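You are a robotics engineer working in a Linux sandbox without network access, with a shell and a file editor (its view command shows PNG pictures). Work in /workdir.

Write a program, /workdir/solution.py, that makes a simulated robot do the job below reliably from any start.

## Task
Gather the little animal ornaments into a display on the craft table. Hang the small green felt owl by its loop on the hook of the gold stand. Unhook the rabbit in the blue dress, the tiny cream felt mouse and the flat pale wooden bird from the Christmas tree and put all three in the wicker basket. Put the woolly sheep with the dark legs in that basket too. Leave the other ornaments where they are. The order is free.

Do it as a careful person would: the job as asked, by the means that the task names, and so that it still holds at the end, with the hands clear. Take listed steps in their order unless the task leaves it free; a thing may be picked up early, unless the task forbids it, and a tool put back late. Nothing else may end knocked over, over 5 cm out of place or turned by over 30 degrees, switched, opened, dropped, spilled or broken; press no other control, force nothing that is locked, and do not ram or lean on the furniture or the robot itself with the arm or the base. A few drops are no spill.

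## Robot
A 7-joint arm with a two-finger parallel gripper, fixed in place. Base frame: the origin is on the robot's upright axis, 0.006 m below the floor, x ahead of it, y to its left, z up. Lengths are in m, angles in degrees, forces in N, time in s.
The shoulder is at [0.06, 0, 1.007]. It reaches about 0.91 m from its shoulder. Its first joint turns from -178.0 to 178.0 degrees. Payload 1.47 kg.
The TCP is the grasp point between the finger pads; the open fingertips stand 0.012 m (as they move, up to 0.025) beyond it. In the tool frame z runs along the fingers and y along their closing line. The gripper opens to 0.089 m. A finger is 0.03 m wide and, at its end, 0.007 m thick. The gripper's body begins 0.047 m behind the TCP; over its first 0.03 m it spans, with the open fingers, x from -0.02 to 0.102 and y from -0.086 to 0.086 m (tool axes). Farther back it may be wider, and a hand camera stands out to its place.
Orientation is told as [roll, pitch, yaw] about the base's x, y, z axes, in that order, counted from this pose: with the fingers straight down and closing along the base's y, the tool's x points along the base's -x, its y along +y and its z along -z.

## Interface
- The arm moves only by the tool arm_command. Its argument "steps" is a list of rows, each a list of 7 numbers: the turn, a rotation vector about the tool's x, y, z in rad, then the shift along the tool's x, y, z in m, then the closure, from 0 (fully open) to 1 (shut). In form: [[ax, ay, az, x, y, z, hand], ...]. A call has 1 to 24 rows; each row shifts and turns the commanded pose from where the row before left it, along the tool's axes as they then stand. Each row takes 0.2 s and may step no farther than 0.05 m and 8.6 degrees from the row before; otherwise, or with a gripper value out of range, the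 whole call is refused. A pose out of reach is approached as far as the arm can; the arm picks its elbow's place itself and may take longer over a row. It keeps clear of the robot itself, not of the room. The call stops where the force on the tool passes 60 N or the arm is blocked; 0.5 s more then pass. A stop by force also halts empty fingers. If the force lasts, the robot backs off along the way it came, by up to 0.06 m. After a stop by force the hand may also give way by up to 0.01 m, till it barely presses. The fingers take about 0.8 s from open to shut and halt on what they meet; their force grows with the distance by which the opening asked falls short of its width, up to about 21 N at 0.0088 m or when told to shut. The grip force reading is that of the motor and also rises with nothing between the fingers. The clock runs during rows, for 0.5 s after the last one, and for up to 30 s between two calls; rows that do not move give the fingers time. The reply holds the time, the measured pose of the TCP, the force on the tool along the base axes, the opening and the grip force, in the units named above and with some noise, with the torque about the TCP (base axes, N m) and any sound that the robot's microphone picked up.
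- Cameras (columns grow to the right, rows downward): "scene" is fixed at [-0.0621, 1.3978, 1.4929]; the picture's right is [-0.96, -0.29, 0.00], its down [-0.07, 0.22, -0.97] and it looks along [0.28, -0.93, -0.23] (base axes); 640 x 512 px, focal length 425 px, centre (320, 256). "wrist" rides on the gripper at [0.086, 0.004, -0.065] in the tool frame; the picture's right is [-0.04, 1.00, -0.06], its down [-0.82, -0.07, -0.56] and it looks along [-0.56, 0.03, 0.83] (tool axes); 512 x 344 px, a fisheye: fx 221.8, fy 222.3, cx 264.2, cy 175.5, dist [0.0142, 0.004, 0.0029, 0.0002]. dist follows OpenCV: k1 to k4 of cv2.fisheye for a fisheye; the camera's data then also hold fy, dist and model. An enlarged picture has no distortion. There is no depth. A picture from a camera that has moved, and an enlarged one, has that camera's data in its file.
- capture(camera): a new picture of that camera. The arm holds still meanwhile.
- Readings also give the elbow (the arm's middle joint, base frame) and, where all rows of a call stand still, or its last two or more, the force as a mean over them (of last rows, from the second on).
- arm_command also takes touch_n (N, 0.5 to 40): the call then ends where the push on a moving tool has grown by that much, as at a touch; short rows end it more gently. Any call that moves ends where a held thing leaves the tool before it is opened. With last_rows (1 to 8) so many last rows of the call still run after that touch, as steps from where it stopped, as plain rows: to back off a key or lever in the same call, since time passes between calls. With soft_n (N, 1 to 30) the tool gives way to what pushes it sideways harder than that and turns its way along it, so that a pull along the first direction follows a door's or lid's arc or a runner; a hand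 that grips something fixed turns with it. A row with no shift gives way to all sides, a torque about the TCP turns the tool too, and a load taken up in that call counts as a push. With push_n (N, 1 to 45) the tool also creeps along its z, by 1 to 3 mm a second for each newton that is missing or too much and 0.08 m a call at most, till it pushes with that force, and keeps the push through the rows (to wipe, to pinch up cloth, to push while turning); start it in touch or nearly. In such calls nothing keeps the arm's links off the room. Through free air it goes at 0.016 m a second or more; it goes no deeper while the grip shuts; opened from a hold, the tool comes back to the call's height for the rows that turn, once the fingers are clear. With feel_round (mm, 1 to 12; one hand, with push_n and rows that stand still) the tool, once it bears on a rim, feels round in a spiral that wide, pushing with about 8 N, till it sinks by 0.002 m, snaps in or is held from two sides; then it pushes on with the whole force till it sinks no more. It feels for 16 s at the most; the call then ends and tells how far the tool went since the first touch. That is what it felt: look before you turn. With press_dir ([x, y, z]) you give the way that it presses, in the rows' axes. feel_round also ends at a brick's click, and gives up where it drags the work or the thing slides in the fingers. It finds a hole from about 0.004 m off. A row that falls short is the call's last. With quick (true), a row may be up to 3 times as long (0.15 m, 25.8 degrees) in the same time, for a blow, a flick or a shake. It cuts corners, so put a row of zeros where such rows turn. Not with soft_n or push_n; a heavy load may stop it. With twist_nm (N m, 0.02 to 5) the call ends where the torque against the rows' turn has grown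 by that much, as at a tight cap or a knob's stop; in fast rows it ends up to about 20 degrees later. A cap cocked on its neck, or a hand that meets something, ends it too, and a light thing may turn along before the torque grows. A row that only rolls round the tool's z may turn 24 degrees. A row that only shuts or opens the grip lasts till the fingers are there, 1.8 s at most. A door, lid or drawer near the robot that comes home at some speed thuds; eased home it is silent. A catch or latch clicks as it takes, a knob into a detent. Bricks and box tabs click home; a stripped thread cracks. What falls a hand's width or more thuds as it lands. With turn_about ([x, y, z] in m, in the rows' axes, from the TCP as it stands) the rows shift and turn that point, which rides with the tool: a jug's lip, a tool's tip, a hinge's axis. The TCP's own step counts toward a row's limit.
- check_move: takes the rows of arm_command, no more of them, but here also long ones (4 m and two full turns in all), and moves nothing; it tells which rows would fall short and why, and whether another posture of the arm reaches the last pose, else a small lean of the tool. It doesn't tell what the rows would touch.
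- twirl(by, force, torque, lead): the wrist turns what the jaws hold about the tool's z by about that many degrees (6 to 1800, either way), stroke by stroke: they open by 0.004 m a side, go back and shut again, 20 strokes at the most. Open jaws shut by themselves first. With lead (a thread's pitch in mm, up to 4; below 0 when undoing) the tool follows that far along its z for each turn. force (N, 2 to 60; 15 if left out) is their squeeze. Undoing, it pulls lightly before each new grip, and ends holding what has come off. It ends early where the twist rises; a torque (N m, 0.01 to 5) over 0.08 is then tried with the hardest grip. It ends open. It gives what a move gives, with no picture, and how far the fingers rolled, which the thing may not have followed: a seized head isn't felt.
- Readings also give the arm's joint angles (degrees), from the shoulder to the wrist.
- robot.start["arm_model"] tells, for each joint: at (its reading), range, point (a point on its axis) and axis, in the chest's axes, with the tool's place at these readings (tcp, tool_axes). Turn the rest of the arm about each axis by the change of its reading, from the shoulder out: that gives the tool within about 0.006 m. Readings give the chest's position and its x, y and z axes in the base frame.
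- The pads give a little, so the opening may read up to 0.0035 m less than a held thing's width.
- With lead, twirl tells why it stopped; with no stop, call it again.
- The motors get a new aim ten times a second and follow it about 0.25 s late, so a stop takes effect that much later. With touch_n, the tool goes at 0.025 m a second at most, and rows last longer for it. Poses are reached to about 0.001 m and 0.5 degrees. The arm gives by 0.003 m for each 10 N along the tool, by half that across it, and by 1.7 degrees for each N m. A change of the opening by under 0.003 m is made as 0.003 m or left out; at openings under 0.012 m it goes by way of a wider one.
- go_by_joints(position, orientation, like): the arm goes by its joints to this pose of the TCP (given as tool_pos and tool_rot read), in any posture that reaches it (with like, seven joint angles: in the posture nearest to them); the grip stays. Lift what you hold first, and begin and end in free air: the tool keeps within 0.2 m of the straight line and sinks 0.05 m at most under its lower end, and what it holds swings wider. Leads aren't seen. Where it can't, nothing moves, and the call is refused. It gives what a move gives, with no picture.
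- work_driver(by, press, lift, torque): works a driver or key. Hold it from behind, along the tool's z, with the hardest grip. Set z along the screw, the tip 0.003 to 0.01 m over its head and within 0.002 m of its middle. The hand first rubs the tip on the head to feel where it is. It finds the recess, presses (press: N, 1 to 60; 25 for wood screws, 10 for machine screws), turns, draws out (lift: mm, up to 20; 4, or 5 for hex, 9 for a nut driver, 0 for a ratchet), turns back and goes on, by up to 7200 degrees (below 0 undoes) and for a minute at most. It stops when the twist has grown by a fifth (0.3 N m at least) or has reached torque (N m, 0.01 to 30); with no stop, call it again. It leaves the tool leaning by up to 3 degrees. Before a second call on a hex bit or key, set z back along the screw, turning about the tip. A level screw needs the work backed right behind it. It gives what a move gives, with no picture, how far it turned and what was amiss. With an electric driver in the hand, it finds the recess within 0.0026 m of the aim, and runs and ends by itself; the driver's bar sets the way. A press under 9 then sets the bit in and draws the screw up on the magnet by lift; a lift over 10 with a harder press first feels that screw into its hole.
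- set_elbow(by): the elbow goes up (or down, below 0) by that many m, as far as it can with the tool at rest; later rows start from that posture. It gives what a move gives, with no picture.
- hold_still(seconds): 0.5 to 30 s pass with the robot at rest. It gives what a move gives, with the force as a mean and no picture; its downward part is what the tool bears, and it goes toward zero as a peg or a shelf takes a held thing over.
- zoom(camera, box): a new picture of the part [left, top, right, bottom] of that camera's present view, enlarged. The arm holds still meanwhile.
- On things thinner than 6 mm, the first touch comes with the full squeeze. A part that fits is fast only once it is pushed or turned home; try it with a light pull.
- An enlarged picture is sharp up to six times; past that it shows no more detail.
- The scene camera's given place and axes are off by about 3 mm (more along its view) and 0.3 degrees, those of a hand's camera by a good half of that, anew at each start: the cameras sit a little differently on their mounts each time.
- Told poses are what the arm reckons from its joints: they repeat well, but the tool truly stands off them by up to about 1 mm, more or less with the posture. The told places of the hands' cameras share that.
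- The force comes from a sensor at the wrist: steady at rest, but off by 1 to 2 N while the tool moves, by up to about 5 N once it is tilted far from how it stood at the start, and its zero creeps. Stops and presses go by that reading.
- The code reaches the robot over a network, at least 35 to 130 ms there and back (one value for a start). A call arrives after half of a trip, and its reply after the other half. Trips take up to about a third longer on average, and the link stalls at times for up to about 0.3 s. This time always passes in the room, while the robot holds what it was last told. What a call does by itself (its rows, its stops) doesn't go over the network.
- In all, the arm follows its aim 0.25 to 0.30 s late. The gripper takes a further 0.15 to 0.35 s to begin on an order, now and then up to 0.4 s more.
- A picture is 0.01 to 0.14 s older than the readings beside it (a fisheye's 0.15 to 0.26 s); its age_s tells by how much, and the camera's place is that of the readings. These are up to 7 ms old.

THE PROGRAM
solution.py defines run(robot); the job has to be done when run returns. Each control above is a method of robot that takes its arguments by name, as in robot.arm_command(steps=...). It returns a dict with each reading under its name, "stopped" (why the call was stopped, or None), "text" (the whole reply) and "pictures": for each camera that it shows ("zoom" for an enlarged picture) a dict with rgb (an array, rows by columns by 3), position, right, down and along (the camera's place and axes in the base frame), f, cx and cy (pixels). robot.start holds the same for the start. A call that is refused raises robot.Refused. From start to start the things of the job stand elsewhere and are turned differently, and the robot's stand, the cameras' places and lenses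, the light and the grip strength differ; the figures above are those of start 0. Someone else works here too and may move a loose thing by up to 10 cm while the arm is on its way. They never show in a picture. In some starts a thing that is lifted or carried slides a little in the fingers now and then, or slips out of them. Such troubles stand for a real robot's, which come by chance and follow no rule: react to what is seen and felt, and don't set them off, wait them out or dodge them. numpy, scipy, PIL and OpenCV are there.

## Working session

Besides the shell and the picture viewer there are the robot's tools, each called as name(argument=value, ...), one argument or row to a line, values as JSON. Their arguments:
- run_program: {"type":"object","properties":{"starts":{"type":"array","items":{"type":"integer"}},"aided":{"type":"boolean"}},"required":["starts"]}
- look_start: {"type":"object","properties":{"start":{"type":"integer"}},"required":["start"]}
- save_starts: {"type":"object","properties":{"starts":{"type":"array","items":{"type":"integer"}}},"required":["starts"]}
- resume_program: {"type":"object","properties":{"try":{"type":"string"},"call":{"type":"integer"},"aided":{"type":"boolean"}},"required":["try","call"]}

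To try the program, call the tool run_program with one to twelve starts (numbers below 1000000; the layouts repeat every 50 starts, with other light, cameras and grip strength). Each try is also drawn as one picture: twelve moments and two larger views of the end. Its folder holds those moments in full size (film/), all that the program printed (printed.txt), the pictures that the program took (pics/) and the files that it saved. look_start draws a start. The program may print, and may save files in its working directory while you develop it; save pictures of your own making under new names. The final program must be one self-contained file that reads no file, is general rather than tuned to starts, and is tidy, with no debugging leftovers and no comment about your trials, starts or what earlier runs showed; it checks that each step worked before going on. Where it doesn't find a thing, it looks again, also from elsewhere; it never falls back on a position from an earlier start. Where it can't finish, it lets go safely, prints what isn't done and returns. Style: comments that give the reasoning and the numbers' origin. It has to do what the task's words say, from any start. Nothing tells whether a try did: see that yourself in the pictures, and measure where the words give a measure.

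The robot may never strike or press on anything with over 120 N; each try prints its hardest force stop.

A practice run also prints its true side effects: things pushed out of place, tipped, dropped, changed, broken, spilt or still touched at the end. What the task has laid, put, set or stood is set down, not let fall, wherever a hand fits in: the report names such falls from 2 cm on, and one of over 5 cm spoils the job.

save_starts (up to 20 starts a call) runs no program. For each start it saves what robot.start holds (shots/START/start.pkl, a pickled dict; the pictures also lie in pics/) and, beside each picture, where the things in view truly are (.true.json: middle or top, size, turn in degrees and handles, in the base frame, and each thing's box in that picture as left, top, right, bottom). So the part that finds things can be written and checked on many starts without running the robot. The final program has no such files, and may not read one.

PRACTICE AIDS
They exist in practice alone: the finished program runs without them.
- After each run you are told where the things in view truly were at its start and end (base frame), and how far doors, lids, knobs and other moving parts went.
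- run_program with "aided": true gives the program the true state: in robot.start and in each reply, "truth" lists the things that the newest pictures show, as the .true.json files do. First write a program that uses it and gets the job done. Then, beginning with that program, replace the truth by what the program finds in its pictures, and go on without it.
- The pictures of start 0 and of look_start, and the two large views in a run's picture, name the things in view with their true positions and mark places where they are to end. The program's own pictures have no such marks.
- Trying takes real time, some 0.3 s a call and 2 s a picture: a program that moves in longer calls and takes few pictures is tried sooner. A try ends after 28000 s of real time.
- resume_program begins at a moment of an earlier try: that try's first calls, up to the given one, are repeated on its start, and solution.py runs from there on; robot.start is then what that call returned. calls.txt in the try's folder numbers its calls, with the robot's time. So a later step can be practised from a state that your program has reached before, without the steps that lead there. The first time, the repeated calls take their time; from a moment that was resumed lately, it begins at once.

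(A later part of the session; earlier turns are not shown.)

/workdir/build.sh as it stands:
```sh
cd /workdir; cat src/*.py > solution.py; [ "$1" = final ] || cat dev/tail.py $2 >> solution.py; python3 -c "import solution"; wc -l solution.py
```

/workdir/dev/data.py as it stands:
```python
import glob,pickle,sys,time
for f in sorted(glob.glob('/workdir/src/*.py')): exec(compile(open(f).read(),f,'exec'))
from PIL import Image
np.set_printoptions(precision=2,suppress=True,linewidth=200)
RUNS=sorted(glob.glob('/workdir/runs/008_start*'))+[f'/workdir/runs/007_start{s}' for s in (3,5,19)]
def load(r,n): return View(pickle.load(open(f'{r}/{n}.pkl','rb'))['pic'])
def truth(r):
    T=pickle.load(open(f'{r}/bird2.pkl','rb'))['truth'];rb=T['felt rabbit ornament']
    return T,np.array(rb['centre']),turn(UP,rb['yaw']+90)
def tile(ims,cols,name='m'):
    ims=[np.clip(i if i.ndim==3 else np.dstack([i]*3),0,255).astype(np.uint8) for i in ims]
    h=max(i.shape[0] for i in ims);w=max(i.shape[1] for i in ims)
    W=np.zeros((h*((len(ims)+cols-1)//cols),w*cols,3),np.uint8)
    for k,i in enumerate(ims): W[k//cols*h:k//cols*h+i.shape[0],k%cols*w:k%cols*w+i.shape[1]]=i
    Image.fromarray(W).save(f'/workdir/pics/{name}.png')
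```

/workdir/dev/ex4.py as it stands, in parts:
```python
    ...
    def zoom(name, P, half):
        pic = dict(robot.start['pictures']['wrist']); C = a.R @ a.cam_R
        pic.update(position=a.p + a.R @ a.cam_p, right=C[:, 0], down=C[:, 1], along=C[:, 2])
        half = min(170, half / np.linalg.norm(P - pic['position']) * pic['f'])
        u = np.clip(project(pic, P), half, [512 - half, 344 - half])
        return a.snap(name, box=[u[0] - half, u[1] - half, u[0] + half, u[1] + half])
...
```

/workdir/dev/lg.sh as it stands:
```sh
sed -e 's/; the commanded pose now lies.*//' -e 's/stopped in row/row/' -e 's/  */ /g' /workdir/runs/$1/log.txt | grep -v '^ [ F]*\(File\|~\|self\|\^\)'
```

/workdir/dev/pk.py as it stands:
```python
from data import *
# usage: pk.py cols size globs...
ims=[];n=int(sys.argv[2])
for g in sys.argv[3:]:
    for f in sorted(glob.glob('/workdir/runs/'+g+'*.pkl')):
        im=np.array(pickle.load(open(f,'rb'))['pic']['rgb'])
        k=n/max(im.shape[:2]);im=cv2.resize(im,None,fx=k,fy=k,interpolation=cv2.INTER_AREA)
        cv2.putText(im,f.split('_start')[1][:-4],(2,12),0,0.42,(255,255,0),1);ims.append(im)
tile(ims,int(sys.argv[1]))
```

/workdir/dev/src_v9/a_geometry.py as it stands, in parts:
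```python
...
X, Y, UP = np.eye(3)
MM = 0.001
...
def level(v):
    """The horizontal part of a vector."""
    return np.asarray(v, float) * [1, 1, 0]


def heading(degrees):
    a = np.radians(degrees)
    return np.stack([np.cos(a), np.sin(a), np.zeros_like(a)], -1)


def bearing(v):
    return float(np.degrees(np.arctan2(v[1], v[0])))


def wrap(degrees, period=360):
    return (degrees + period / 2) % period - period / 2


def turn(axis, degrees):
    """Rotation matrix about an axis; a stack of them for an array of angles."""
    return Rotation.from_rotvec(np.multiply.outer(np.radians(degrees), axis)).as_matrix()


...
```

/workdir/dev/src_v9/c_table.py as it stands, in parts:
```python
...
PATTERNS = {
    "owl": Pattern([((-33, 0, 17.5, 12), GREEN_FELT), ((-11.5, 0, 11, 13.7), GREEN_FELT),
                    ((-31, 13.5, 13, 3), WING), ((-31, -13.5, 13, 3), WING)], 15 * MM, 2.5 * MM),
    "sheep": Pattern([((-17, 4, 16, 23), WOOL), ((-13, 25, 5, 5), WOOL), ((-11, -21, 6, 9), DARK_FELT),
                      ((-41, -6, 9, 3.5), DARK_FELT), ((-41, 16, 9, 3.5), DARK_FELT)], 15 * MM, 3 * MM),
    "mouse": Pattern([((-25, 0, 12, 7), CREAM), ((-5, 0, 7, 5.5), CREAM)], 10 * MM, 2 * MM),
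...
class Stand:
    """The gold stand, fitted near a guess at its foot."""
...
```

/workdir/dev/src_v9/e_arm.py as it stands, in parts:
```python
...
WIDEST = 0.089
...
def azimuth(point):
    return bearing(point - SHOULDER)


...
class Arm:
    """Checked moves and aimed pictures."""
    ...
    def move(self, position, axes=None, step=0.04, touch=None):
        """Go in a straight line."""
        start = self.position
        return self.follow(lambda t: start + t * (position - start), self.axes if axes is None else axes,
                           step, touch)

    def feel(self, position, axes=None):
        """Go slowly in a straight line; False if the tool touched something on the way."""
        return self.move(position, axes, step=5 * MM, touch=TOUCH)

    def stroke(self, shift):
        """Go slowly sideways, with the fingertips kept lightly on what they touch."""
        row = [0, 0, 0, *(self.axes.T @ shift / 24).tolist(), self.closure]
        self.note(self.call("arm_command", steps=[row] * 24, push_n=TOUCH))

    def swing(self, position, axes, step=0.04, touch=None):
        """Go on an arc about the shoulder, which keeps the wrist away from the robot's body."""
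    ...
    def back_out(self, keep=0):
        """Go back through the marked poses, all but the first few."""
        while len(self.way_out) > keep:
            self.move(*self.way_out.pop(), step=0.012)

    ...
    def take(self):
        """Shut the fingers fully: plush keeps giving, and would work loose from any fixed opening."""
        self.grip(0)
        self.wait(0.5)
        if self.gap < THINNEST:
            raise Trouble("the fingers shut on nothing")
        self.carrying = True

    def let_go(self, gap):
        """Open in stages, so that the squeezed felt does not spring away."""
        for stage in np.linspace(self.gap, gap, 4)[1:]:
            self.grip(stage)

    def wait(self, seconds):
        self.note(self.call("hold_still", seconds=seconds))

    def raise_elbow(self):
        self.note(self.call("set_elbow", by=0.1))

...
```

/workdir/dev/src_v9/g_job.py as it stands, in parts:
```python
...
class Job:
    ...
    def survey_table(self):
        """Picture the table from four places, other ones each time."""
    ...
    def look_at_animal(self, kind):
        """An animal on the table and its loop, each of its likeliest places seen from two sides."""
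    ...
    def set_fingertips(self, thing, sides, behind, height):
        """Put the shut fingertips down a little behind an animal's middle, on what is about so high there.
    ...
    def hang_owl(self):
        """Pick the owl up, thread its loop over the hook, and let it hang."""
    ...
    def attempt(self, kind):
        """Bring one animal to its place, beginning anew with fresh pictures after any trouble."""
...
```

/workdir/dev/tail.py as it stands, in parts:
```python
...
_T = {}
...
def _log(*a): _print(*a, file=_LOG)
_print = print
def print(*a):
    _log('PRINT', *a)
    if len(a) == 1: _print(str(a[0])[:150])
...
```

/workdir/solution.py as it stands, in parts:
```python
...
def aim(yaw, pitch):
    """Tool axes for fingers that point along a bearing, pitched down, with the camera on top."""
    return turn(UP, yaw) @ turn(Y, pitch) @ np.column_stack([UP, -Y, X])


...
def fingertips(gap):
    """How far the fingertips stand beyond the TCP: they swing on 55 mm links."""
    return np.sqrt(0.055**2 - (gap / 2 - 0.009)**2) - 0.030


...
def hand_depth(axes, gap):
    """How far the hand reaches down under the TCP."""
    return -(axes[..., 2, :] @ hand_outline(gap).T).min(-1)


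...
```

View /workdir/pics/m.png

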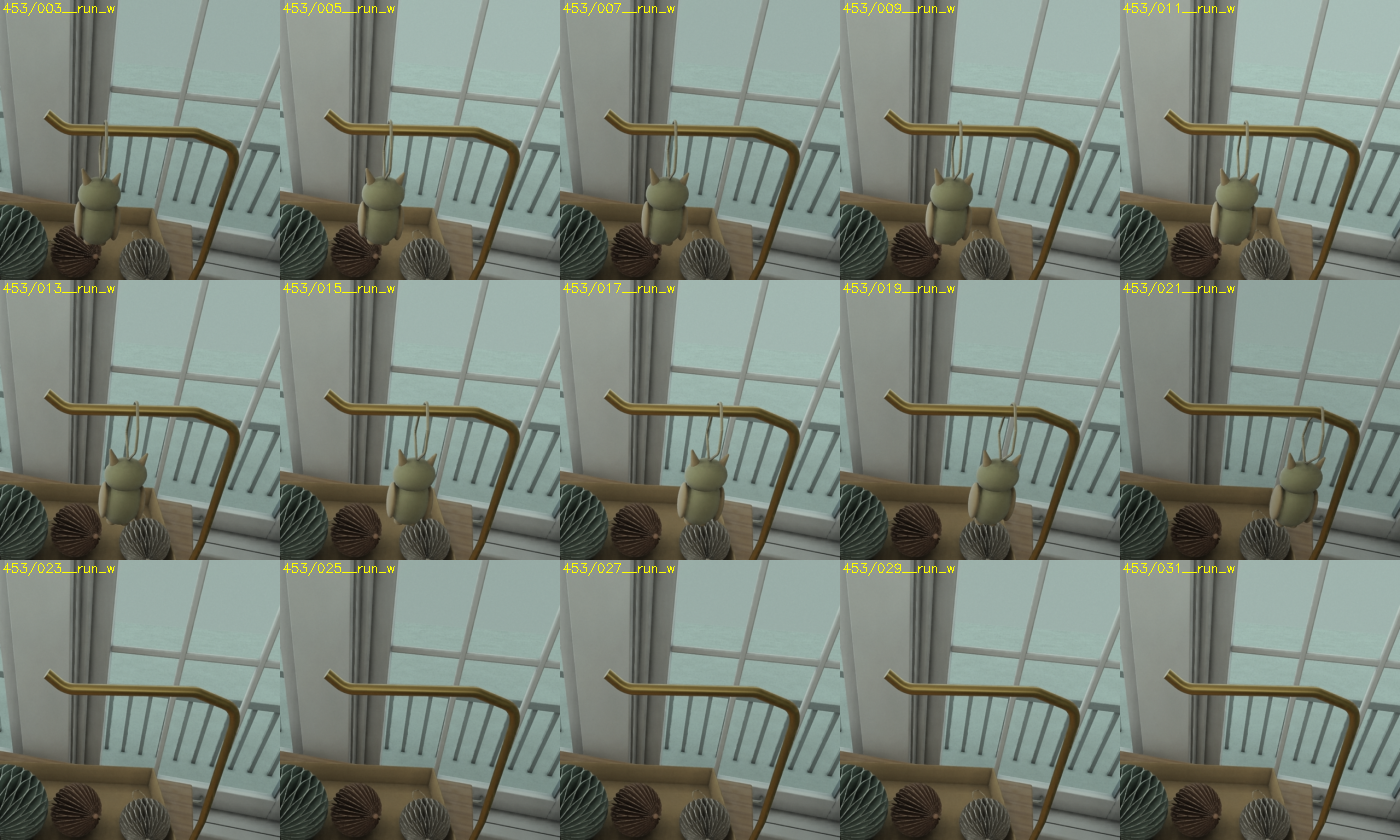

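```bash
cd /workdir; cat > dev/x12.py <<'EOF'

def _owl(arm, tag):
    r = arm.robot.zoom(camera="wrist", box=[160, 40, 360, 240])
    o, h = _T['felt owl ornament'], _T['display stand hook']
    if tag == 'first': _log(o); _log(h)
    top = np.array(h.get('top', h.get('middle'))); yaw = h.get('turn', h.get('turned', h.get('yaw', 0)))
    _log('OWL', tag, o, h if tag == 'first' else '')
def _run(robot):
    arm = Arm(robot); arm.closure = 1 - 0.055 / WIDEST
    _owl(arm, 'first')
    for i in range(3):
        _owl(arm, 'a'); arm.wait(0.5)
EOF
sh build.sh dev dev/x12.py
```

```text
1646 solution.py
```

resume_program(
  try="049_start453",
  call=254,
  aided=true,
)

```text
start 453: the program ran to its end; ended at 423 s after 9 calls; force stops 0; side effects: the hand isn't clear of owl; picture: runs/051_start453/film.png
truly, at the start (base frame, m): felt owl ornament middle [0.524, 0.017, 0.772], turned 4.0 degrees; display stand hook top [0.719, 0.054, 1.061], turned -158.0 degrees; wooden bird ornament middle [0.265, -0.476, 1.39], turned -87.0 degrees; wicker basket middle [0.461, 0.336, 0.807], turned -65.0 degrees; felt rabbit ornament middle [0.268, -0.561, 1.589], turned -87.0 degrees; felt mouse ornament middle [0.303, -0.487, 1.517], turned -87.0 degrees; felt sheep ornament middle [0.405, -0.019, 0.771], turned 5.0 degrees
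truly, at the end (base frame, m): felt owl ornament middle [0.72, 0.051, 1.022], turned 133.0 degrees; display stand hook top [0.719, 0.054, 1.061], turned -158.0 degrees; wooden bird ornament middle [0.42, 0.408, 0.799], turned -26.0 degrees; wicker basket middle [0.463, 0.338, 0.807], turned -65.0 degrees; felt rabbit ornament middle [0.466, 0.318, 0.806], turned 53.0 degrees; felt mouse ornament middle [0.504, 0.307, 0.779], turned 86.0 degrees; felt sheep ornament middle [0.493, 0.362, 0.779], turned 113.0 degrees; ornament display stand middle [0.733, 0.019, 0.914], turned -158.0 degrees; mint paper honeycomb ball middle [0.883, 0.227, 0.819], turned 104.0 degrees; brown paper honeycomb drop middle [0.921, 0.143, 0.793], turned -135.0 degrees; small cream paper honeycomb ball middle [0.945, 0.022, 0.8], turned 100.0 degrees; shallow card tray middle [0.922, 0.159, 0.781], turned -73.0 degrees; bauble middle [0.651, -0.309, 1.042], turned -87.0 degrees; green fold-out ornament cover middle [0.657, 0.335, 0.761], turned to -0.0 degrees (shut 0.0, open 355.0); bauble middle [0.683, -0.27, 0.782], turned -87.0 degrees; small green paper honeycomb ball middle [0.795, -0.329, 0.901], turned -87.0 degrees
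truly, parts that move: green fold-out ornament cover turns from 0 (shut) to 355 (open) degrees: -0 at the start, -0 to -0 on the way, -0 at the end
```

```bash
cd /workdir; cut -c1-700 runs/051_start453/log.txt | head -12
```

```text
{'name': 'felt owl ornament', 'centre': [0.718, 0.056, 1.022], 'size': [0.032, 0.031, 0.087], 'yaw': 133.0, 'tilt': 0, 'foot_top_z': [0.978, 1.065]}
{'name': 'display stand hook', 'top': [0.719, 0.054, 1.061], 'size': [0.016, 0.06], 'yaw': -158.0}
OWL first {'name': 'felt owl ornament', 'centre': [0.718, 0.056, 1.022], 'size': [0.032, 0.031, 0.087], 'yaw': 133.0, 'tilt': 0, 'foot_top_z': [0.978, 1.065]} {'name': 'display stand hook', 'top': [0.719, 0.054, 1.061], 'size': [0.016, 0.06], 'yaw': -158.0}
OWL a {'name': 'felt owl ornament', 'centre': [0.718, 0.056, 1.022], 'size': [0.032, 0.031, 0.087], 'yaw': 133.0, 'tilt': 0, 'foot_top_z': [0.978, 1.065]} 
5 _run:1646 t421 [0.701 0.059 1.006] [ 21  31 -29 126 -23 -62  24] [1.6 1.6 1.2] 0.0547 0.2
OWL a {'name': 'felt owl ornament', 'centre': [0.719, 0.054, 1.022], 'size': [0.032, 0.031, 0.087], 'yaw': 133.0, 'tilt': 0, 'foot_top_z': [0.978, 1.065]} 
7 _run:1646 t422 [0.701 0.059 1.006] [ 21  31 -29 126 -23 -62  24] [1.5 1.8 1. ] 0.0547 0.1
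OWL a {'name': 'felt owl ornament', 'centre': [0.72, 0.052, 1.022], 'size': [0.032, 0.031, 0.087], 'yaw': 133.0, 'tilt': 0, 'foot_top_z': [0.978, 1.065]} 
9 _run:1646 t424 [0.701 0.059 1.006] [ 21  31 -29 126 -23 -62  24] [1.5 1.7 1. ] 0.0547 0.1
```

```bash
cd /workdir; cat > dev/xo.py <<'EOF'

def _owl(arm):
    arm.robot.zoom(camera="wrist", box=[150, 60, 370, 280])
    o, h = _T['felt owl ornament'], _T['display stand hook']
    out = heading(h['yaw'] + 270); d = np.array(o['centre']) - h['top']
    return '%5.1f %4.1f %5.1f y%4d t%d |' % (1e3 * d @ out, 1e3 * d @ heading(h['yaw']), 1e3 * d[2], wrap(o['yaw'] - h['yaw']), o['tilt'])
def _out(): return heading(_T['display stand hook']['yaw'] + 270)
def _watch_owl(arm, tag, waits=(3,)):
    s = [_owl(arm)]
    for w in waits: arm.wait(w); s.append(_owl(arm))
    _print(tag, *s)
EOF
cat dev/xo.py > dev/x12.py; cat >> dev/x12.py <<'EOF'
def _run(robot):
    arm = Arm(robot); arm.closure = 1
    p, R = arm.position, arm.axes
    _print('held', _owl(arm), arm.force, 'tool yaw vs hook', wrap(bearing(R[:, 2]) - _T['display stand hook']['yaw']))
    for dz, dyaw in [(0, 0), (0, 0), (0, 0), (0, 10), (0, 10), (0, -10), (0, -10), (4, 0), (4, 0), (8, 0), (8, 0)]:
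        arm.move(p + dz * MM * UP, turn(UP, dyaw) @ R)
        held = _owl(arm)
        arm.let_go(0.055)
        _watch_owl(arm, f'{dz} {dyaw} {held}', (2,))
        arm.move(p, R)
        arm.take(); arm.carrying = False
EOF
sh build.sh dev dev/x12.py
```

```text
1656 solution.py
```

resume_program(
  try="049_start453",
  call=251,
  aided=true,
)

```text
start 453: the program ran to its end; ended at 552 s after 124 calls; force stops 0; side effects: owl is still touched; picture: runs/052_start453/film.png
truly, at the start (base frame, m): felt owl ornament middle [0.524, 0.017, 0.772], turned 4.0 degrees; display stand hook top [0.719, 0.054, 1.061], turned -158.0 degrees; wooden bird ornament middle [0.265, -0.476, 1.39], turned -87.0 degrees; wicker basket middle [0.461, 0.336, 0.807], turned -65.0 degrees; felt rabbit ornament middle [0.268, -0.561, 1.589], turned -87.0 degrees; felt mouse ornament middle [0.303, -0.487, 1.517], turned -87.0 degrees; felt sheep ornament middle [0.405, -0.019, 0.771], turned 5.0 degrees
truly, at the end (base frame, m): felt owl ornament middle [0.719, 0.061, 1.022], turned 139.0 degrees; display stand hook top [0.72, 0.057, 1.061], turned -161.0 degrees; wooden bird ornament middle [0.42, 0.408, 0.799], turned -26.0 degrees; wicker basket middle [0.463, 0.338, 0.807], turned -65.0 degrees; felt rabbit ornament middle [0.466, 0.318, 0.806], turned 53.0 degrees; felt mouse ornament middle [0.504, 0.307, 0.779], turned 86.0 degrees; felt sheep ornament middle [0.493, 0.362, 0.779], turned 113.0 degrees; ornament display stand middle [0.732, 0.021, 0.914], turned -161.0 degrees; mint paper honeycomb ball middle [0.883, 0.227, 0.819], turned 104.0 degrees; brown paper honeycomb drop middle [0.921, 0.143, 0.793], turned -135.0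 degrees; small cream paper honeycomb ball middle [0.945, 0.022, 0.8], turned 100.0 degrees; shallow card tray middle [0.922, 0.159, 0.781], turned -73.0 degrees; green fold-out ornament cover middle [0.657, 0.335, 0.761], turned to -0.0 degrees (shut 0.0, open 355.0); bauble middle [0.651, -0.309, 1.042], turned -87.0 degrees; bauble middle [0.683, -0.27, 0.782], turned -87.0 degrees; small green paper honeycomb ball middle [0.795, -0.329, 0.901], turned -87.0 degrees
truly, parts that move: green fold-out ornament cover turns from 0 (shut) to 355 (open) degrees: -0 at the start, -0 to -0 on the way, -0 at the end
held   9.1 -1.5 -34.0 y -65 t2 | [1.3 1.6 1. ] tool yaw vs hook 173.1942515443069
0 0   9.1 -1.5 -34.0 y -65 t2 |   2.2  0.2 -39.0 y -69 t0 |  -2.2 -0.2 -39.0 y -69 t1 |
0 0   8.2 -1.1 -39.0 y -63 t3 |   0.0  0.0 -39.0 y -69 t0 |  -3.2  0.2 -39.0 y -69 t1 |
0 0   5.0 -0.9 -39.0 y -61 t5 |  -2.2 -0.2 -39.0 y -69 t0 |  -5.4 -0.1 -39.0 y -69 t1 |
0 10   9.7 -2.5 -38.0 y -49 t4 |   1.9 -0.7 -39.0 y -69 t0 |  -0.3 -0.9 -39.0 y -69 t0 |
0 10   9.5 -0.3 -38.0 y -48 t3 |   1.3  0.6 -39.0 y -69 t0 |  -1.9  0.7 -39.0 y -69 t1 |
0 -10   2.2  0.3 -38.0 y -72 t6 |  -5.0  0.8 -39.0 y -69 t0 |  -8.5 -0.1 -39.0 y -69 t1 |
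0 -10   3.2 -0.1 -39.0 y -68 t5 |  -4.1  0.4 -39.0 y -69 t0 |  -8.5 -0.1 -39.0 y -69 t1 |
4 0   5.6 -2.1 -35.0 y -60 t5 |  -0.9  0.3 -39.0 y -69 t0 |  -4.1  0.4 -39.0 y -69 t1 |
4 0   5.0 -0.8 -34.0 y -63 t3 |  -1.9  0.7 -39.0 y -69 t0 |  -5.4 -0.2 -39.0 y -68 t1 |
8 0   5.4  0.2 -31.0 y -60 t5 |  -0.9  0.3 -39.0 y -69 t0 |  -4.4 -0.5 -39.0 y -68 t1 |
8 0   5.0 -0.8 -30.0 y -61 t5 |  -1.9  0.7 -39.0 y -69 t0 |  -5.4 -0.2 -39.0 y -68 t1 |
```

```bash
cd /workdir; cat > dev/creep.py <<'EOF'
import glob,re,numpy as np
rows=[]
for f in sorted(glob.glob('/workdir/runs/0[34]*_start*/log.txt')):
    t=open(f).read()
    st=re.findall(r'FIT Stand.*?out=\[(.*?)\].*?bend=\[(.*?)\]',t)
    rl=re.findall(r'FIT Loop release knot=\[(.*?)\]',t)
    if st and rl:
        out,bend=[np.array(x.split(),float) for x in st[-1]]; k=np.array(rl[-1].split(),float)
        rows.append('%s:%d'%(f.split('/')[3].replace('_start','/'),round(1e3*(k-bend)@out)+12))
print(' '.join(rows))
EOF
python3 dev/creep.py
cat dev/xo.py > dev/x12.py; cat >> dev/x12.py <<'EOF'
def _run(robot):
    arm = Arm(robot); arm.closure = 1
    p, R = arm.position, arm.axes
    _owl(arm); out = _out()
    for ds, dz, dyaw in [(10, 0, 0), (13, 0, 0), (16, 2, 0), (19, 4, 0), (13, 2, 25), (13, 2, -25), (0, 2, 35), (0, 2, -35)]:
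        arm.move(p + dz * MM * UP, R)
        arm.move(p + dz * MM * UP + ds * MM * out, turn(UP, dyaw) @ R, step=0.005)
        held = _owl(arm)
        arm.let_go(0.055)
        _watch_owl(arm, f'{ds} {dyaw} {held}', (3,))
        c = np.array(_T['felt owl ornament']['centre'])
        arm.move(p + out * ((c - p) @ out - 0.006) - 0.005 * UP, R)
        arm.take(); arm.carrying = False
        arm.move(arm.position + 0.005 * UP)
EOF
sh build.sh dev dev/x12.py
```

```text
037/253:-10 037/255:1 037/257:0 037/258:-1 037/260:2 037/261:0 037/262:5 037/267:0 037/268:1 037/269:-9 037/273:1 037/277:1 038/269:-4 038/302:3 038/303:0 038/307:1 038/308:0 038/310:-1 038/312:3 038/319:0 038/324:1 038/325:2 041/352:1 041/355:0 041/357:0 041/358:-5 041/360:-6 041/361:-5 041/366:-3 041/369:2 041/371:1 041/377:1 042/372:0 043/372:2 044/153:0 044/160:2 044/167:-3 044/173:-3 045/152:2 045/176:0 045/360:-4 045/372:1 045/373:1 045/403:4 045/409:-1 045/414:-1 045/418:-1 045/420:0 045/428:-2 045/429:1 046/401:2 046/405:2 046/411:0 046/416:2 048/372:1
1659 solution.py
```

resume_program(
  try="049_start453",
  call=251,
  aided=true,
)

```text
start 453: the program ran to its end; ended at 492 s after 67 calls; force stops 0; side effects: none; picture: runs/053_start453/film.png
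truly, at the start (base frame, m): felt owl ornament middle [0.524, 0.017, 0.772], turned 4.0 degrees; display stand hook top [0.719, 0.054, 1.061], turned -158.0 degrees; wooden bird ornament middle [0.265, -0.476, 1.39], turned -87.0 degrees; wicker basket middle [0.461, 0.336, 0.807], turned -65.0 degrees; felt rabbit ornament middle [0.268, -0.561, 1.589], turned -87.0 degrees; felt mouse ornament middle [0.303, -0.487, 1.517], turned -87.0 degrees; felt sheep ornament middle [0.405, -0.019, 0.771], turned 5.0 degrees
truly, at the end (base frame, m): felt owl ornament middle [0.65, 0.032, 0.772], turned 5.0 degrees; display stand hook top [0.719, 0.054, 1.061], turned -158.0 degrees; wooden bird ornament middle [0.42, 0.408, 0.799], turned -26.0 degrees; wicker basket middle [0.463, 0.338, 0.807], turned -65.0 degrees; felt rabbit ornament middle [0.466, 0.318, 0.806], turned 53.0 degrees; felt mouse ornament middle [0.504, 0.307, 0.779], turned 86.0 degrees; felt sheep ornament middle [0.493, 0.362, 0.779], turned 113.0 degrees; ornament display stand middle [0.733, 0.019, 0.914], turned -158.0 degrees; brown paper honeycomb drop middle [0.921, 0.143, 0.793], turned -135.0 degrees; mint paper honeycomb ball middle [0.883, 0.227, 0.819], turned 104.0 degrees; small cream paper honeycomb ball middle [0.945, 0.022, 0.8], turned 100.0 degrees; shallow card tray middle [0.922, 0.159, 0.781], turned -73.0 degrees; bauble middle [0.651, -0.309, 1.042], turned -87.0 degrees; small green fold-out paper ornament middle [0.67, 0.315, 0.759], turned -97.0 degrees; green fold-out ornament cover middle [0.657, 0.335, 0.761], turned to -0.0 degrees (shut 0.0, open 355.0); bauble middle [0.683, -0.27, 0.782], turned -87.0 degrees
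truly, parts that move: green fold-out ornament cover turns from 0 (shut) to 355 (open) degrees: -0 at the start, -0 to -0 on the way, -0 at the end
10 0  19.9 -1.6 -34.0 y -65 t2 |  11.7 -0.4 -39.0 y -69 t0 |   7.6  0.2 -39.0 y -69 t1 |
13 0  22.5 -0.4 -35.0 y -72 t3 |  13.9 -0.2 -39.0 y -69 t0 |   9.5 -0.6 -39.0 y -69 t1 |
16 0  26.6 -1.0 -32.0 y -71 t3 |  15.2  0.3 -39.0 y -69 t0 |  11.7 -0.4 -39.0 y -68 t1 |
19 0  28.2  0.5 -29.0 y -71 t2 |  17.1 -0.4 -39.0 y -69 t0 |  15.2  0.3 -39.0 y -69 t0 |
13 25  29.5  1.0 -31.0 y -49 t4 |   5.4 72.2 -289.0 y 163 t84 |   5.4 72.2 -289.0 y 163 t84 |
ne 1633, in run
    try: _run(_Spy(robot))
         ~~~~^^^^^^^^^^^^^
  File "solution.py", line 1658, in _run
    arm.take(); arm.carrying = False
    ~~~~~~~~^^
  File "solution.py", line 796, in take
    raise Trouble("the fingers shut on nothing")
<run_path>.Trouble: the fingers shut on nothing
```

```bash
cd /workdir; sed -n 205,236p runs/049_start453/calls.txt | tr '\n' ';'; echo; sed -n 250,280p runs/049_start455/calls.txt | tr '\n' ';'; echo; sed -n 212,245p runs/049_start460/calls.txt | tr '\n' ';'
```

```text
205 348.8 s arm_command;206 353.1 s arm_command;207 353.9 s arm_command;208 355.5 s arm_command;209 357.1 s arm_command;210 358.7 s arm_command;211 360.7 s arm_command;212 362.3 s arm_command;213 364.1 s arm_command;214 366.7 s arm_command;215 366.7 s capture;216 369.9 s arm_command;217 370.0 s zoom;218 371.3 s arm_command;219 371.4 s zoom;220 372.6 s arm_command;221 372.9 s zoom;222 373.4 s zoom;223 376.8 s arm_command;224 376.8 s zoom;225 378.2 s arm_command;226 378.2 s zoom;227 380.8 s arm_command;228 382.9 s arm_command;229 382.9 s zoom;230 386.6 s arm_command;231 389.6 s arm_command;232 390.4 s arm_command;233 392.4 s arm_command;234 393.4 s hold_still;235 394.8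 s arm_command;236 396.6 s arm_command;
250 443.6 s arm_command;251 445.2 s arm_command;252 446.8 s arm_command;253 448.8 s arm_command;254 450.5 s arm_command;255 452.3 s arm_command;256 454.5 s arm_command;257 457.1 s arm_command;258 457.2 s capture;259 460.8 s arm_command;260 460.8 s zoom;261 462.1 s arm_command;262 462.1 s zoom;263 463.6 s arm_command;264 463.7 s zoom;265 464.2 s zoom;266 467.9 s arm_command;267 467.9 s zoom;268 469.1 s arm_command;269 469.2 s zoom;270 472.3 s arm_command;271 474.5 s arm_command;272 474.6 s zoom;273 478.3 s arm_command;274 481.2 s arm_command;275 482.1 s arm_command;276 484.1 s arm_command;277 485.1 s hold_still;278 486.5 s arm_command;279 488.3 s arm_command;280 490.5 s arm_command;
212 386.1 s capture;213 389.2 s arm_command;214 393.8 s arm_command;215 394.7 s arm_command;216 396.4 s arm_command;217 398.1 s arm_command;218 399.5 s arm_command;219 401.6 s arm_command;220 403.3 s arm_command;221 405.1 s arm_command;222 406.8 s arm_command;223 406.9 s capture;224 409.8 s arm_command;225 410.0 s zoom;226 411.6 s arm_command;227 411.8 s zoom;228 413.3 s arm_command;229 413.4 s zoom;230 414.0 s zoom;231 417.9 s arm_command;232 418.0 s zoom;233 419.3 s arm_command;234 419.5 s zoom;235 422.5 s arm_command;236 424.5 s arm_command;237 424.7 s zoom;238 428.4 s arm_command;239 431.6 s arm_command;240 432.4 s arm_command;241 434.5 s arm_command;242 435.7 s hold_still;243 437.2 s arm_command;244 439.2 s arm_command;245 441.4 s arm_command;
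```

```bash
cd /workdir; cat dev/xo.py > dev/x12.py; cat >> dev/x12.py <<'EOF'
def _run(robot):
    job = Job(robot); arm = job.arm
    job.table_end = azimuth(np.array(_T['display stand hook']['top'])) - 10; job.lying = {'owl'}
    job.survey_table()
    for i in range(2):
        owl, loop = job.look_at_animal('owl')
        _print(_T['felt owl ornament'], loop.axes[2, 0])
        arm.stroke(0.042 * job.set_fingertips(owl, [90], 9 * MM, 2 * PATTERNS["owl"].height))
        arm.move(arm.position + 0.02 * UP, step=3 * MM); arm.back_out(); arm.closure = 0.0
    job.survey_table()
    job.hang_owl()
    _watch_owl(arm, 'hung', (3, 5, 10, 20))
EOF
sh build.sh dev dev/x12.py
```

```text
1657 solution.py
```

resume_program(
  try="049_start453",
  call=215,
  aided=true,
)

```text
start 453: the program ran to its end; ended at 551 s after 94 calls; force stops 0; side effects: none; picture: runs/054_start453/film.png
truly, at the start (base frame, m): felt owl ornament middle [0.524, 0.017, 0.772], turned 4.0 degrees; display stand hook top [0.719, 0.054, 1.061], turned -158.0 degrees; wooden bird ornament middle [0.265, -0.476, 1.39], turned -87.0 degrees; wicker basket middle [0.461, 0.336, 0.807], turned -65.0 degrees; felt rabbit ornament middle [0.268, -0.561, 1.589], turned -87.0 degrees; felt mouse ornament middle [0.303, -0.487, 1.517], turned -87.0 degrees; felt sheep ornament middle [0.405, -0.019, 0.771], turned 5.0 degrees
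truly, at the end (base frame, m): felt owl ornament middle [0.745, -0.013, 1.01], turned 127.0 degrees; display stand hook top [0.719, 0.054, 1.061], turned -158.0 degrees; wooden bird ornament middle [0.42, 0.408, 0.799], turned -26.0 degrees; wicker basket middle [0.463, 0.338, 0.807], turned -65.0 degrees; felt rabbit ornament middle [0.466, 0.318, 0.806], turned 53.0 degrees; felt sheep ornament middle [0.493, 0.362, 0.779], turned 113.0 degrees; ornament display stand middle [0.733, 0.019, 0.914], turned -158.0 degrees; bauble middle [0.651, -0.309, 1.042], turned -87.0 degrees; mint paper honeycomb ball middle [0.883, 0.227, 0.819], turned 104.0 degrees; brown paper honeycomb drop middle [0.921, 0.143, 0.793], turned -135.0 degrees; small cream paper honeycomb ball middle [0.945, 0.022, 0.8], turned 100.0 degrees; green fold-out ornament cover middle [0.657, 0.335, 0.761], turned to -0.0 degrees (shut 0.0, open 355.0); bauble middle [0.683, -0.27, 0.782], turned -87.0 degrees; shallow card tray middle [0.922, 0.159, 0.781], turned -73.0 degrees; small green paper honeycomb ball middle [0.795, -0.329, 0.901], turned -87.0 degrees
truly, parts that move: green fold-out ornament cover turns from 0 (shut) to 355 (open) degrees: -0 at the start, -0 to -0 on the way, -0 at the end; brown fold-out ornament cover turns from 0 (shut) to 355 (open) degrees: 354.8 at the start, 354.8 to 354.8 on the way, 354.8 at the end
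{'name': 'felt owl ornament', 'centre': [0.524, 0.017, 0.772], 'size': [0.032, 0.031, 0.087], 'yaw': 4.0, 'tilt': 84, 'foot_top_z': [0.746, 0.798]} 0.24897247943627684
{'name': 'felt owl ornament', 'centre': [0.526, 0.016, 0.772], 'size': [0.032, 0.031, 0.087], 'yaw': 8.0, 'tilt': 84, 'foot_top_z': [0.746, 0.798]} 0.24848130192127169
hung  -5.4  0.0 -39.0 y -69 t0 | -13.0 -0.1 -40.0 y -69 t0 | -24.7  0.3 -40.0 y -69 t0 | -48.5  0.2 -40.0 y -69 t0 | -71.9  1.0 -51.0 y -75 t16 |
```

```bash
cd /workdir/dev; python3 pk.py 5 260 '054_start453/*look_at_animal' '054_start453/*release' '054_start453/*_owl_w'
```

```text
(no output)
```

View /workdir/pics/m.png

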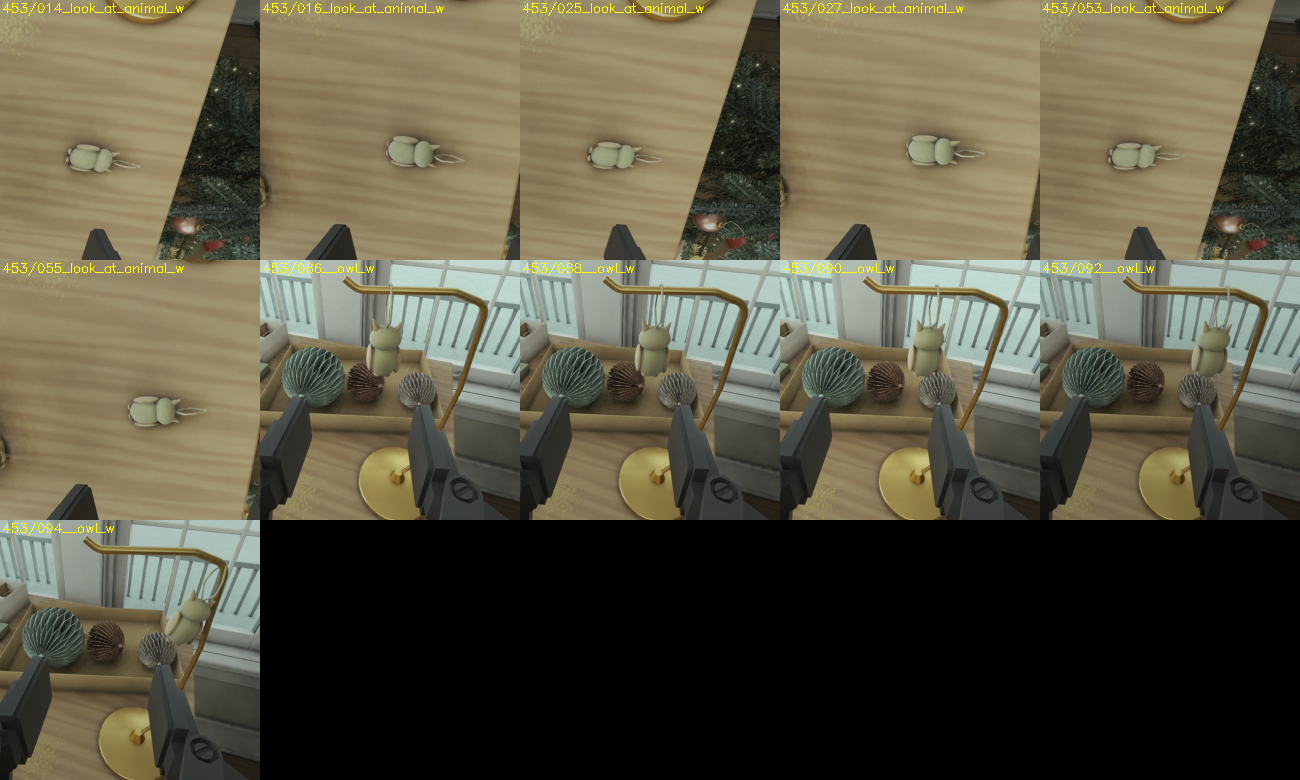

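```bash
cd /workdir; sh dev/lg.sh 054_start453 | grep -E "set_fingertips|stroke|_run" | cut -c1-150 | head -14; python3 - <<'EOF'
from solution import *
for p in range(10,171,10):
    R=aim(0,p); print(p, round(hand_depth(R,0.058),4), round(hand_depth(R,0.02),4), round(-(R[2]@np.array([[0.015,0,fingertips(0.02)],[-0.015,0,fingertips(.02)]]).T).min(),4))
EOF
```

```text
17 set_fingertips:1271 t395 [ 0.468 -0.004 0.9 ] [ 7 -17 -9 153 -1 26 -6] [0.7 0.5 0.5] 0.0 22.4
18 set_fingertips:1272 t396 [0.515 0.038 0.926] [ 9 0 -4 124 0 56 6] [0.9 0.1 0.7] 0.0 22.7
19 set_fingertips:1274 t401 [0.516 0.037 0.806] [ 8 12 -4 131 2 36 4] [0.3 0. 0.4] 0.0 22.6
20 set_fingertips:1274 t402 [0.517 0.037 0.804] [ 8 13 -4 131 2 36 4] [0.9 0. 0.5] 0.0 22.7 row 2: TOUCH
21 stroke:765 t408 [0.558 0.036 0.802] [ 8 19 -4 122 2 39 4] [ 1. -1. 2.5] 0.0 22.4
22 _run:1654 t410 [0.557 0.036 0.822] [ 8 17 -4 121 2 42 4] [0.6 0.3 0.3] 0.0 22.7
23 _run:1654 t412 [0.515 0.038 0.926] [ 8 0 -4 124 0 56 6] [ 0.3 -0.1 0.1] 0.0 23.0
28 set_fingertips:1271 t421 [ 0.466 -0.004 0.899] [ 9 -17 -10 153 -2 26 -4] [0.5 0.4 0.5] 0.0 19.7
29 set_fingertips:1272 t423 [0.516 0.035 0.926] [ 11 0 -7 124 0 56 0] [0.6 0.2 0.3] 0.0 20.3
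30 set_fingertips:1274 t429 [0.516 0.036 0.806] [ 11 13 -6 131 2 37 -1] [0.8 0.3 0.2] 0.0 20.0
31 set_fingertips:1274 t430 [0.516 0.036 0.804] [ 11 13 -6 131 2 36 -1] [0.5 0.2 0.3] 0.0 19.9 row 2: TOUCH
32 stroke:765 t435 [0.557 0.038 0.802] [ 10 20 -6 122 3 39 -2] [ 0.9 -0.6 2.1] 0.0 20.2
33 _run:1654 t437 [0.556 0.038 0.822] [ 10 17 -6 121 2 42 -1] [0.9 0.1 0.4] 0.0 19.8
34 _run:1654 t440 [0.516 0.035 0.925] [ 10 0 -6 124 0 56 0] [0.9 0.2 0. ] 0.0 19.8Traceback (most recent call last):
  File "<stdin>", line 3, in <module>
  File "/workdir/solution.py", line 1603, in print
    _log('PRINT', *a)
    ~~~~^^^^^^^^^^^^^
  File "/workdir/solution.py", line 1600, in _log
    def _log(*a): _print(*a, file=_LOG)
                                  ^^^^
NameError: name '_LOG' is not defined. Did you mean: '_log'?
```

```bash
cd /workdir; ls runs | tail -3; sh build.sh final; python3 - <<'EOF'
from solution import *
for p in range(10,171,10):
    R=aim(0,p); print(p, round(hand_depth(R,0.058),4), round(hand_depth(R,0.02),4), round(-(R[2]@np.array([[0.015,0,fingertips(0.02)],[-0.015,0,fingertips(.02)]]).T).min(),4))
EOF
```

```text
052_start453
053_start453
054_start453
1572 solution.py
10 0.0272 0.0272 0.0191
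20 0.0214 0.0226 0.0226
30 0.0236 0.0255 0.0255
40 0.0251 0.0276 0.0276
50 0.0259 0.0288 0.0288
60 0.0259 0.0291 0.0291
70 0.0251 0.0286 0.0286
80 0.0235 0.0272 0.0272
90 0.0212 0.025 0.025
100 0.0235 0.0272 0.0272
110 0.0251 0.0286 0.0286
120 0.0259 0.0291 0.0291
130 0.0296 0.0296 0.0288
140 0.0479 0.0479 0.0276
150 0.0648 0.0648 0.0255
160 0.0798 0.0798 0.0226
170 0.0923 0.0923 0.0191
```

```bash
cd /workdir; cat dev/xo.py > dev/x12.py; cat >> dev/x12.py <<'EOF'
def _run(robot):
    job = Job(robot); arm = job.arm
    job.table_end = azimuth(np.array(_T['display stand hook']['top'])) - 10; job.lying = {'owl'}
    job.survey_table()
    owl, loop = job.look_at_animal('owl')
    place = level(owl.middle) + job.table * UP
    R = aim(owl.yaw, 125)
    down = place + (hand_depth(R, 0.025) + 0.002) * UP + 0.008 * heading(owl.yaw)
    arm.closure = 1 - 0.058 / WIDEST
    arm.swing(down + 0.12 * UP, aim(owl.yaw, 90))
    _print(arm.feel(down + 0.08 * UP, R), arm.feel(down))
    arm.take()
    arm.move(down + 0.08 * UP)
    arm.move(down + 0.12 * UP, aim(owl.yaw, 90))
    out = azimuth(place)
    arm.swing(down + 0.12 * UP, aim(out, 90))
    arm.raise_elbow()
    spot = place + 0.04 * heading(out + 90)
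    _print(arm.feel(spot + 0.12 * UP, aim(out, 25)), arm.feel(spot + 0.01 * UP), arm.position, _owl(arm))
    arm.let_go(0.05)
    arm.feel(arm.position + 0.12 * UP)
    arm.swing(down + 0.15 * UP, aim(out, 80))
    job.survey_table()
    _print(_T['felt owl ornament'])
    job.hang_owl()
    _watch_owl(arm, 'hung', (3, 5, 10, 20))
EOF
sh build.sh dev dev/x12.py
```

```text
1671 solution.py
```

resume_program(
  try="049_start453",
  call=215,
  aided=true,
)

```text
start 453: the program ran to its end; ended at 482 s after 65 calls; force stops 0; side effects: owl is still touched; picture: runs/055_start453/film.png
truly, at the start (base frame, m): felt owl ornament middle [0.524, 0.017, 0.772], turned 4.0 degrees; display stand hook top [0.719, 0.054, 1.061], turned -158.0 degrees; wooden bird ornament middle [0.265, -0.476, 1.39], turned -87.0 degrees; wicker basket middle [0.461, 0.336, 0.807], turned -65.0 degrees; felt rabbit ornament middle [0.268, -0.561, 1.589], turned -87.0 degrees; felt mouse ornament middle [0.303, -0.487, 1.517], turned -87.0 degrees; felt sheep ornament middle [0.405, -0.019, 0.771], turned 5.0 degrees
truly, at the end (base frame, m): felt owl ornament middle [0.51, 0.084, 0.888], turned 78.0 degrees; display stand hook top [0.719, 0.054, 1.061], turned -158.0 degrees; wooden bird ornament middle [0.42, 0.408, 0.799], turned -26.0 degrees; wicker basket middle [0.463, 0.338, 0.807], turned -65.0 degrees; felt rabbit ornament middle [0.466, 0.318, 0.806], turned 53.0 degrees; felt mouse ornament middle [0.504, 0.307, 0.779], turned 86.0 degrees; felt sheep ornament middle [0.493, 0.362, 0.779], turned 113.0 degrees; ornament display stand middle [0.733, 0.019, 0.914], turned -158.0 degrees; small green fold-out paper ornament middle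 [0.67, 0.315, 0.759], turned -97.0 degrees; green fold-out ornament cover middle [0.657, 0.335, 0.761], turned to -0.0 degrees (shut 0.0, open 355.0); mint paper honeycomb ball middle [0.883, 0.227, 0.819], turned 104.0 degrees; brown paper honeycomb drop middle [0.921, 0.143, 0.793], turned -135.0 degrees; bauble middle [0.683, -0.27, 0.782], turned -87.0 degrees; small cream paper honeycomb ball middle [0.945, 0.022, 0.8], turned 100.0 degrees; bauble middle [0.651, -0.309, 1.042], turned -87.0 degrees; shallow card tray middle [0.922, 0.159, 0.781], turned -73.0 degrees
truly, parts that move: green fold-out ornament cover turns from 0 (shut) to 355 (open) degrees: -0 at the start, -0 to -0 on the way, -0 at the end; brown fold-out ornament cover turns from 0 (shut) to 355 (open) degrees: 354.8 at the start, 354.8 to 354.8 on the way, 354.8 at the end
True False
True False [0.521 0.078 0.784]  92.5 162.2 -261.0 y -75 t16 |
{'name': 'felt owl ornament', 'centre': [0.509, 0.073, 0.772], 'size': [0.032, 0.031, 0.087], 'yaw': 102.0, 'tilt': 84, 'foot_top_z': [0.746, 0.798]}
y(robot))
         ~~~~^^^^^^^^^^^^^
  File "solution.py", line 1670, in _run
    job.hang_owl()
    ~~~~~~~~~~~~^^
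  File "solution.py", line 1524, in hang_owl
    raise Trouble("it has to be taken anew where there is more room")
<run_path>.Trouble: it has to be taken anew where there is more room
```

```bash
cd /workdir; tail -22 runs/055_start453/calls.txt | tr '\n' ';'; cat dev/xo.py > dev/x13.py; cat >> dev/x13.py <<'EOF'
def _run(robot):
    job = Job(robot); arm = job.arm
    job.table_end = -5; job.lying = {'owl'}
    job.survey_table()
    job.attempt('owl')
    _watch_owl(arm, 'hung', (3, 5, 10, 20))
EOF
sh build.sh dev dev/x13.py; cd dev; python3 pk.py 5 260 '055_start453/*look_at_animal' '055_start453/*_owl_w'
```

```text
259 447.9 s capture;260 454.1 s arm_command;261 454.1 s zoom;262 455.4 s arm_command;263 455.4 s zoom;264 456.9 s arm_command;265 456.9 s zoom;266 457.4 s zoom;267 461.0 s arm_command;268 461.0 s zoom;269 462.4 s arm_command;270 462.4 s zoom;271 466.0 s arm_command;272 468.6 s arm_command;273 468.6 s zoom;274 472.3 s arm_command;275 475.5 s arm_command;276 476.3 s arm_command;277 478.1 s arm_command;278 479.1 s hold_still;279 480.6 s arm_command;280 482.4 s arm_command;1651 solution.py
```

View /workdir/pics/m.png

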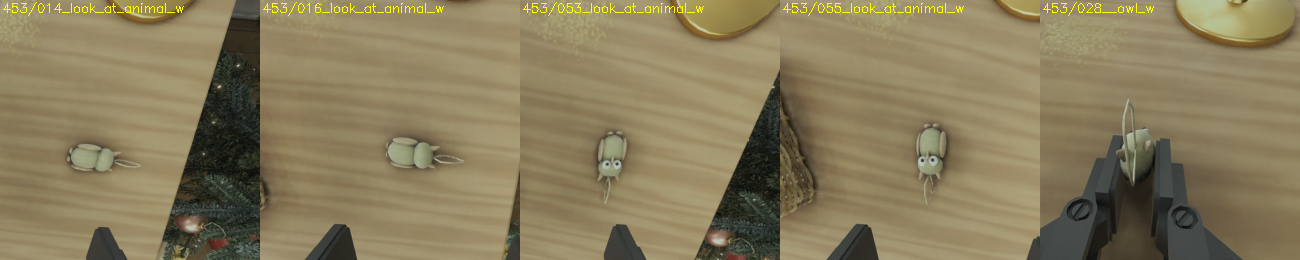

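resume_program(
  try="055_start453",
  call=259,
  aided=true,
)

```text
start 453: the program ran to its end; ended at 708 s after 153 calls; force stops 0; side effects: none; picture: runs/056_start453/film.png
truly, at the start (base frame, m): felt owl ornament middle [0.524, 0.017, 0.772], turned 4.0 degrees; display stand hook top [0.719, 0.054, 1.061], turned -158.0 degrees; wooden bird ornament middle [0.265, -0.476, 1.39], turned -87.0 degrees; wicker basket middle [0.461, 0.336, 0.807], turned -65.0 degrees; felt rabbit ornament middle [0.268, -0.561, 1.589], turned -87.0 degrees; felt mouse ornament middle [0.303, -0.487, 1.517], turned -87.0 degrees; felt sheep ornament middle [0.405, -0.019, 0.771], turned 5.0 degrees
truly, at the end (base frame, m): felt owl ornament middle [0.726, -0.005, 0.789], turned -63.0 degrees; display stand hook top [0.719, 0.054, 1.061], turned -158.0 degrees; wooden bird ornament middle [0.42, 0.408, 0.799], turned -26.0 degrees; wicker basket middle [0.463, 0.338, 0.807], turned -65.0 degrees; felt rabbit ornament middle [0.466, 0.318, 0.806], turned 53.0 degrees; felt sheep ornament middle [0.493, 0.362, 0.779], turned 113.0 degrees; ornament display stand middle [0.733, 0.019, 0.914], turned -158.0 degrees; bauble middle [0.651, -0.309, 1.042], turned -87.0 degrees; mint paper honeycomb ball middle [0.883, 0.227, 0.819], turned 104.0 degrees; brown paper honeycomb drop middle [0.921, 0.143, 0.793], turned -135.0 degrees; small cream paper honeycomb ball middle [0.945, 0.022, 0.8], turned 100.0 degrees; green fold-out ornament cover middle [0.657, 0.335, 0.761], turned to -0.0 degrees (shut 0.0, open 355.0); bauble middle [0.683, -0.27, 0.782], turned -87.0 degrees; shallow card tray middle [0.922, 0.159, 0.781], turned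 -73.0 degrees; small green paper honeycomb ball middle [0.795, -0.329, 0.901], turned -87.0 degrees
truly, parts that move: green fold-out ornament cover turns from 0 (shut) to 355 (open) degrees: -0 at the start, -0 to -0 on the way, -0 at the end; brown fold-out ornament cover turns from 0 (shut) to 355 (open) degrees: 354.8 at the start, 354.8 to 354.8 on the way, 354.8 at the end
The owl: it has to be taken anew where there is more room.
The owl: it slipped from the fingers.
hung  -2.2 -0.2 -39.0 y -69 t0 |  -9.8 -0.3 -39.0 y -69 t0 | -22.5  0.4 -40.0 y -69 t0 | -45.3 -0.0 -40.0 y -69 t0 | -57.3 15.6 -272.0 y  95 t71 |
```

```bash
cd /workdir/dev; python3 pk.py 6 220 '056_start453/*look_at_animal' '056_start453/*_owl_w'; cd ..; sh dev/lg.sh 056_start453 | grep -n -E "PRINT|pick_up|approach|set_down" | cut -c1-120 | awk 'NR%2==0 || /PRINT/' | head -40
```

```text
25:25 pick_up:1320 t482 [0.527 0.077 0.899] [ -8 6 17 122 -2 52 150] [0.8 0.4 0.2] 0.0576 0.0
28:28 pick_up:1328 t488 [0.528 0.078 0.78 ] [ -4 19 14 127 -8 35 156] [-0.1 0.3 1.7] 0.0576 0.0 row 12: TOUCH
32:32 pick_up:1336 t493 [0.526 0.077 0.828] [ -5 13 15 126 -5 42 153] [0.7 0.2 0. ] 0.0167 25.2
34:PRINT The owl: it has to be taken anew where there is more room.
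39:39 set_down:1393 t505 [0.531 0.019 0.929] [ 27 3 -25 121 1 57 -91] [0.5 0.1 0. ] 0.0164 24.2
41:41 set_down:1395 t513 [0.531 0.019 0.784] [ 23 19 -20 128 11 34 -98] [0.9 0.3 0. ] 0.0164 23.9 row 7: TOUCH
43:43 set_down:1396 t516 [0.531 0.019 0.784] [ 23 19 -20 128 11 34 -98] [0.9 0.2 0.2] 0.0452 0.0
71:69 pick_up:1320 t553 [0.533 0.024 0.897] [ 16 6 -14 122 1 52 -92] [0.6 0.3 0.1] 0.058 0.1
74:72 pick_up:1328 t560 [0.533 0.023 0.78 ] [ 14 19 -11 127 6 34 -95] [0.5 0. 0.8] 0.058 0.1 row 13: TOUCH
78:76 pick_up:1336 t565 [0.533 0.024 0.828] [ 15 12 -12 127 4 41 -93] [ 0.5 0.3 -0.1] 0.0164 27.8
80:78 approach:1037 t570 [0.49 0.057 0.918] [ 14 -10 -6 139 -2 41 1] [ 0.6 0.6 -0.2] 0.0 22.4 heard: thud row 11: the he
81:PRINT The owl: it slipped from the fingers.
84:81 set_down:1390 t574 [0.455 0.143 1.219] [ 19 -30 1 115 1 66 -1] [1.1 0.8 0.4] 0.0 22.8
86:84 set_down:1395 t582 [0.471 0.011 0.811] [ 29 5 -27 141 4 35 -93] [0.3 0.4 0.1] 0.0 22.8
88:86 set_down:1396 t586 [0.471 0.012 0.783] [ 28 10 -25 141 9 30 -96] [1.5 0.6 2.4] 0.0196 0.1
90:88 set_down:1396 t590 [0.471 0.012 0.782] [ 28 10 -25 141 9 30 -96] [0.5 0.1 0.1] 0.0599 0.2
118:114 pick_up:1320 t626 [0.576 0.065 0.9 ] [ -2 14 10 112 -3 55 122] [ 0.2 0.1 -0.2] 0.058 0.1
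121:117 pick_up:1328 t633 [0.576 0.065 0.78 ] [ 0 26 8 117 -6 38 124] [ 0.1 -0.2 0.8] 0.058 0.2 row 12: TOUCH
125:121 pick_up:1336 t638 [0.576 0.064 0.829] [ 0 20 8 116 -4 45 123] [ 0.2 0.3 -0.1] 0.0164 28.1
127:123 approach:1037 t642 [0.53 0.062 0.909] [ -5 5 12 121 -1 54 60] [0.4 0. 0.2] 0.0164 27.6
129:125 raise_elbow:808 t645 [0.486 0.058 0.919] [ -2 -11 10 140 3 41 -2] [0.4 0.4 0. ] 0.0164 28.0 out of reach, approa
131:127 approach:1042 t649 [0.605 0.082 1.039] [ 15 11 -18 147 -23 -62 12] [1.1 1.6 1.1] 0.0164 27.7
```

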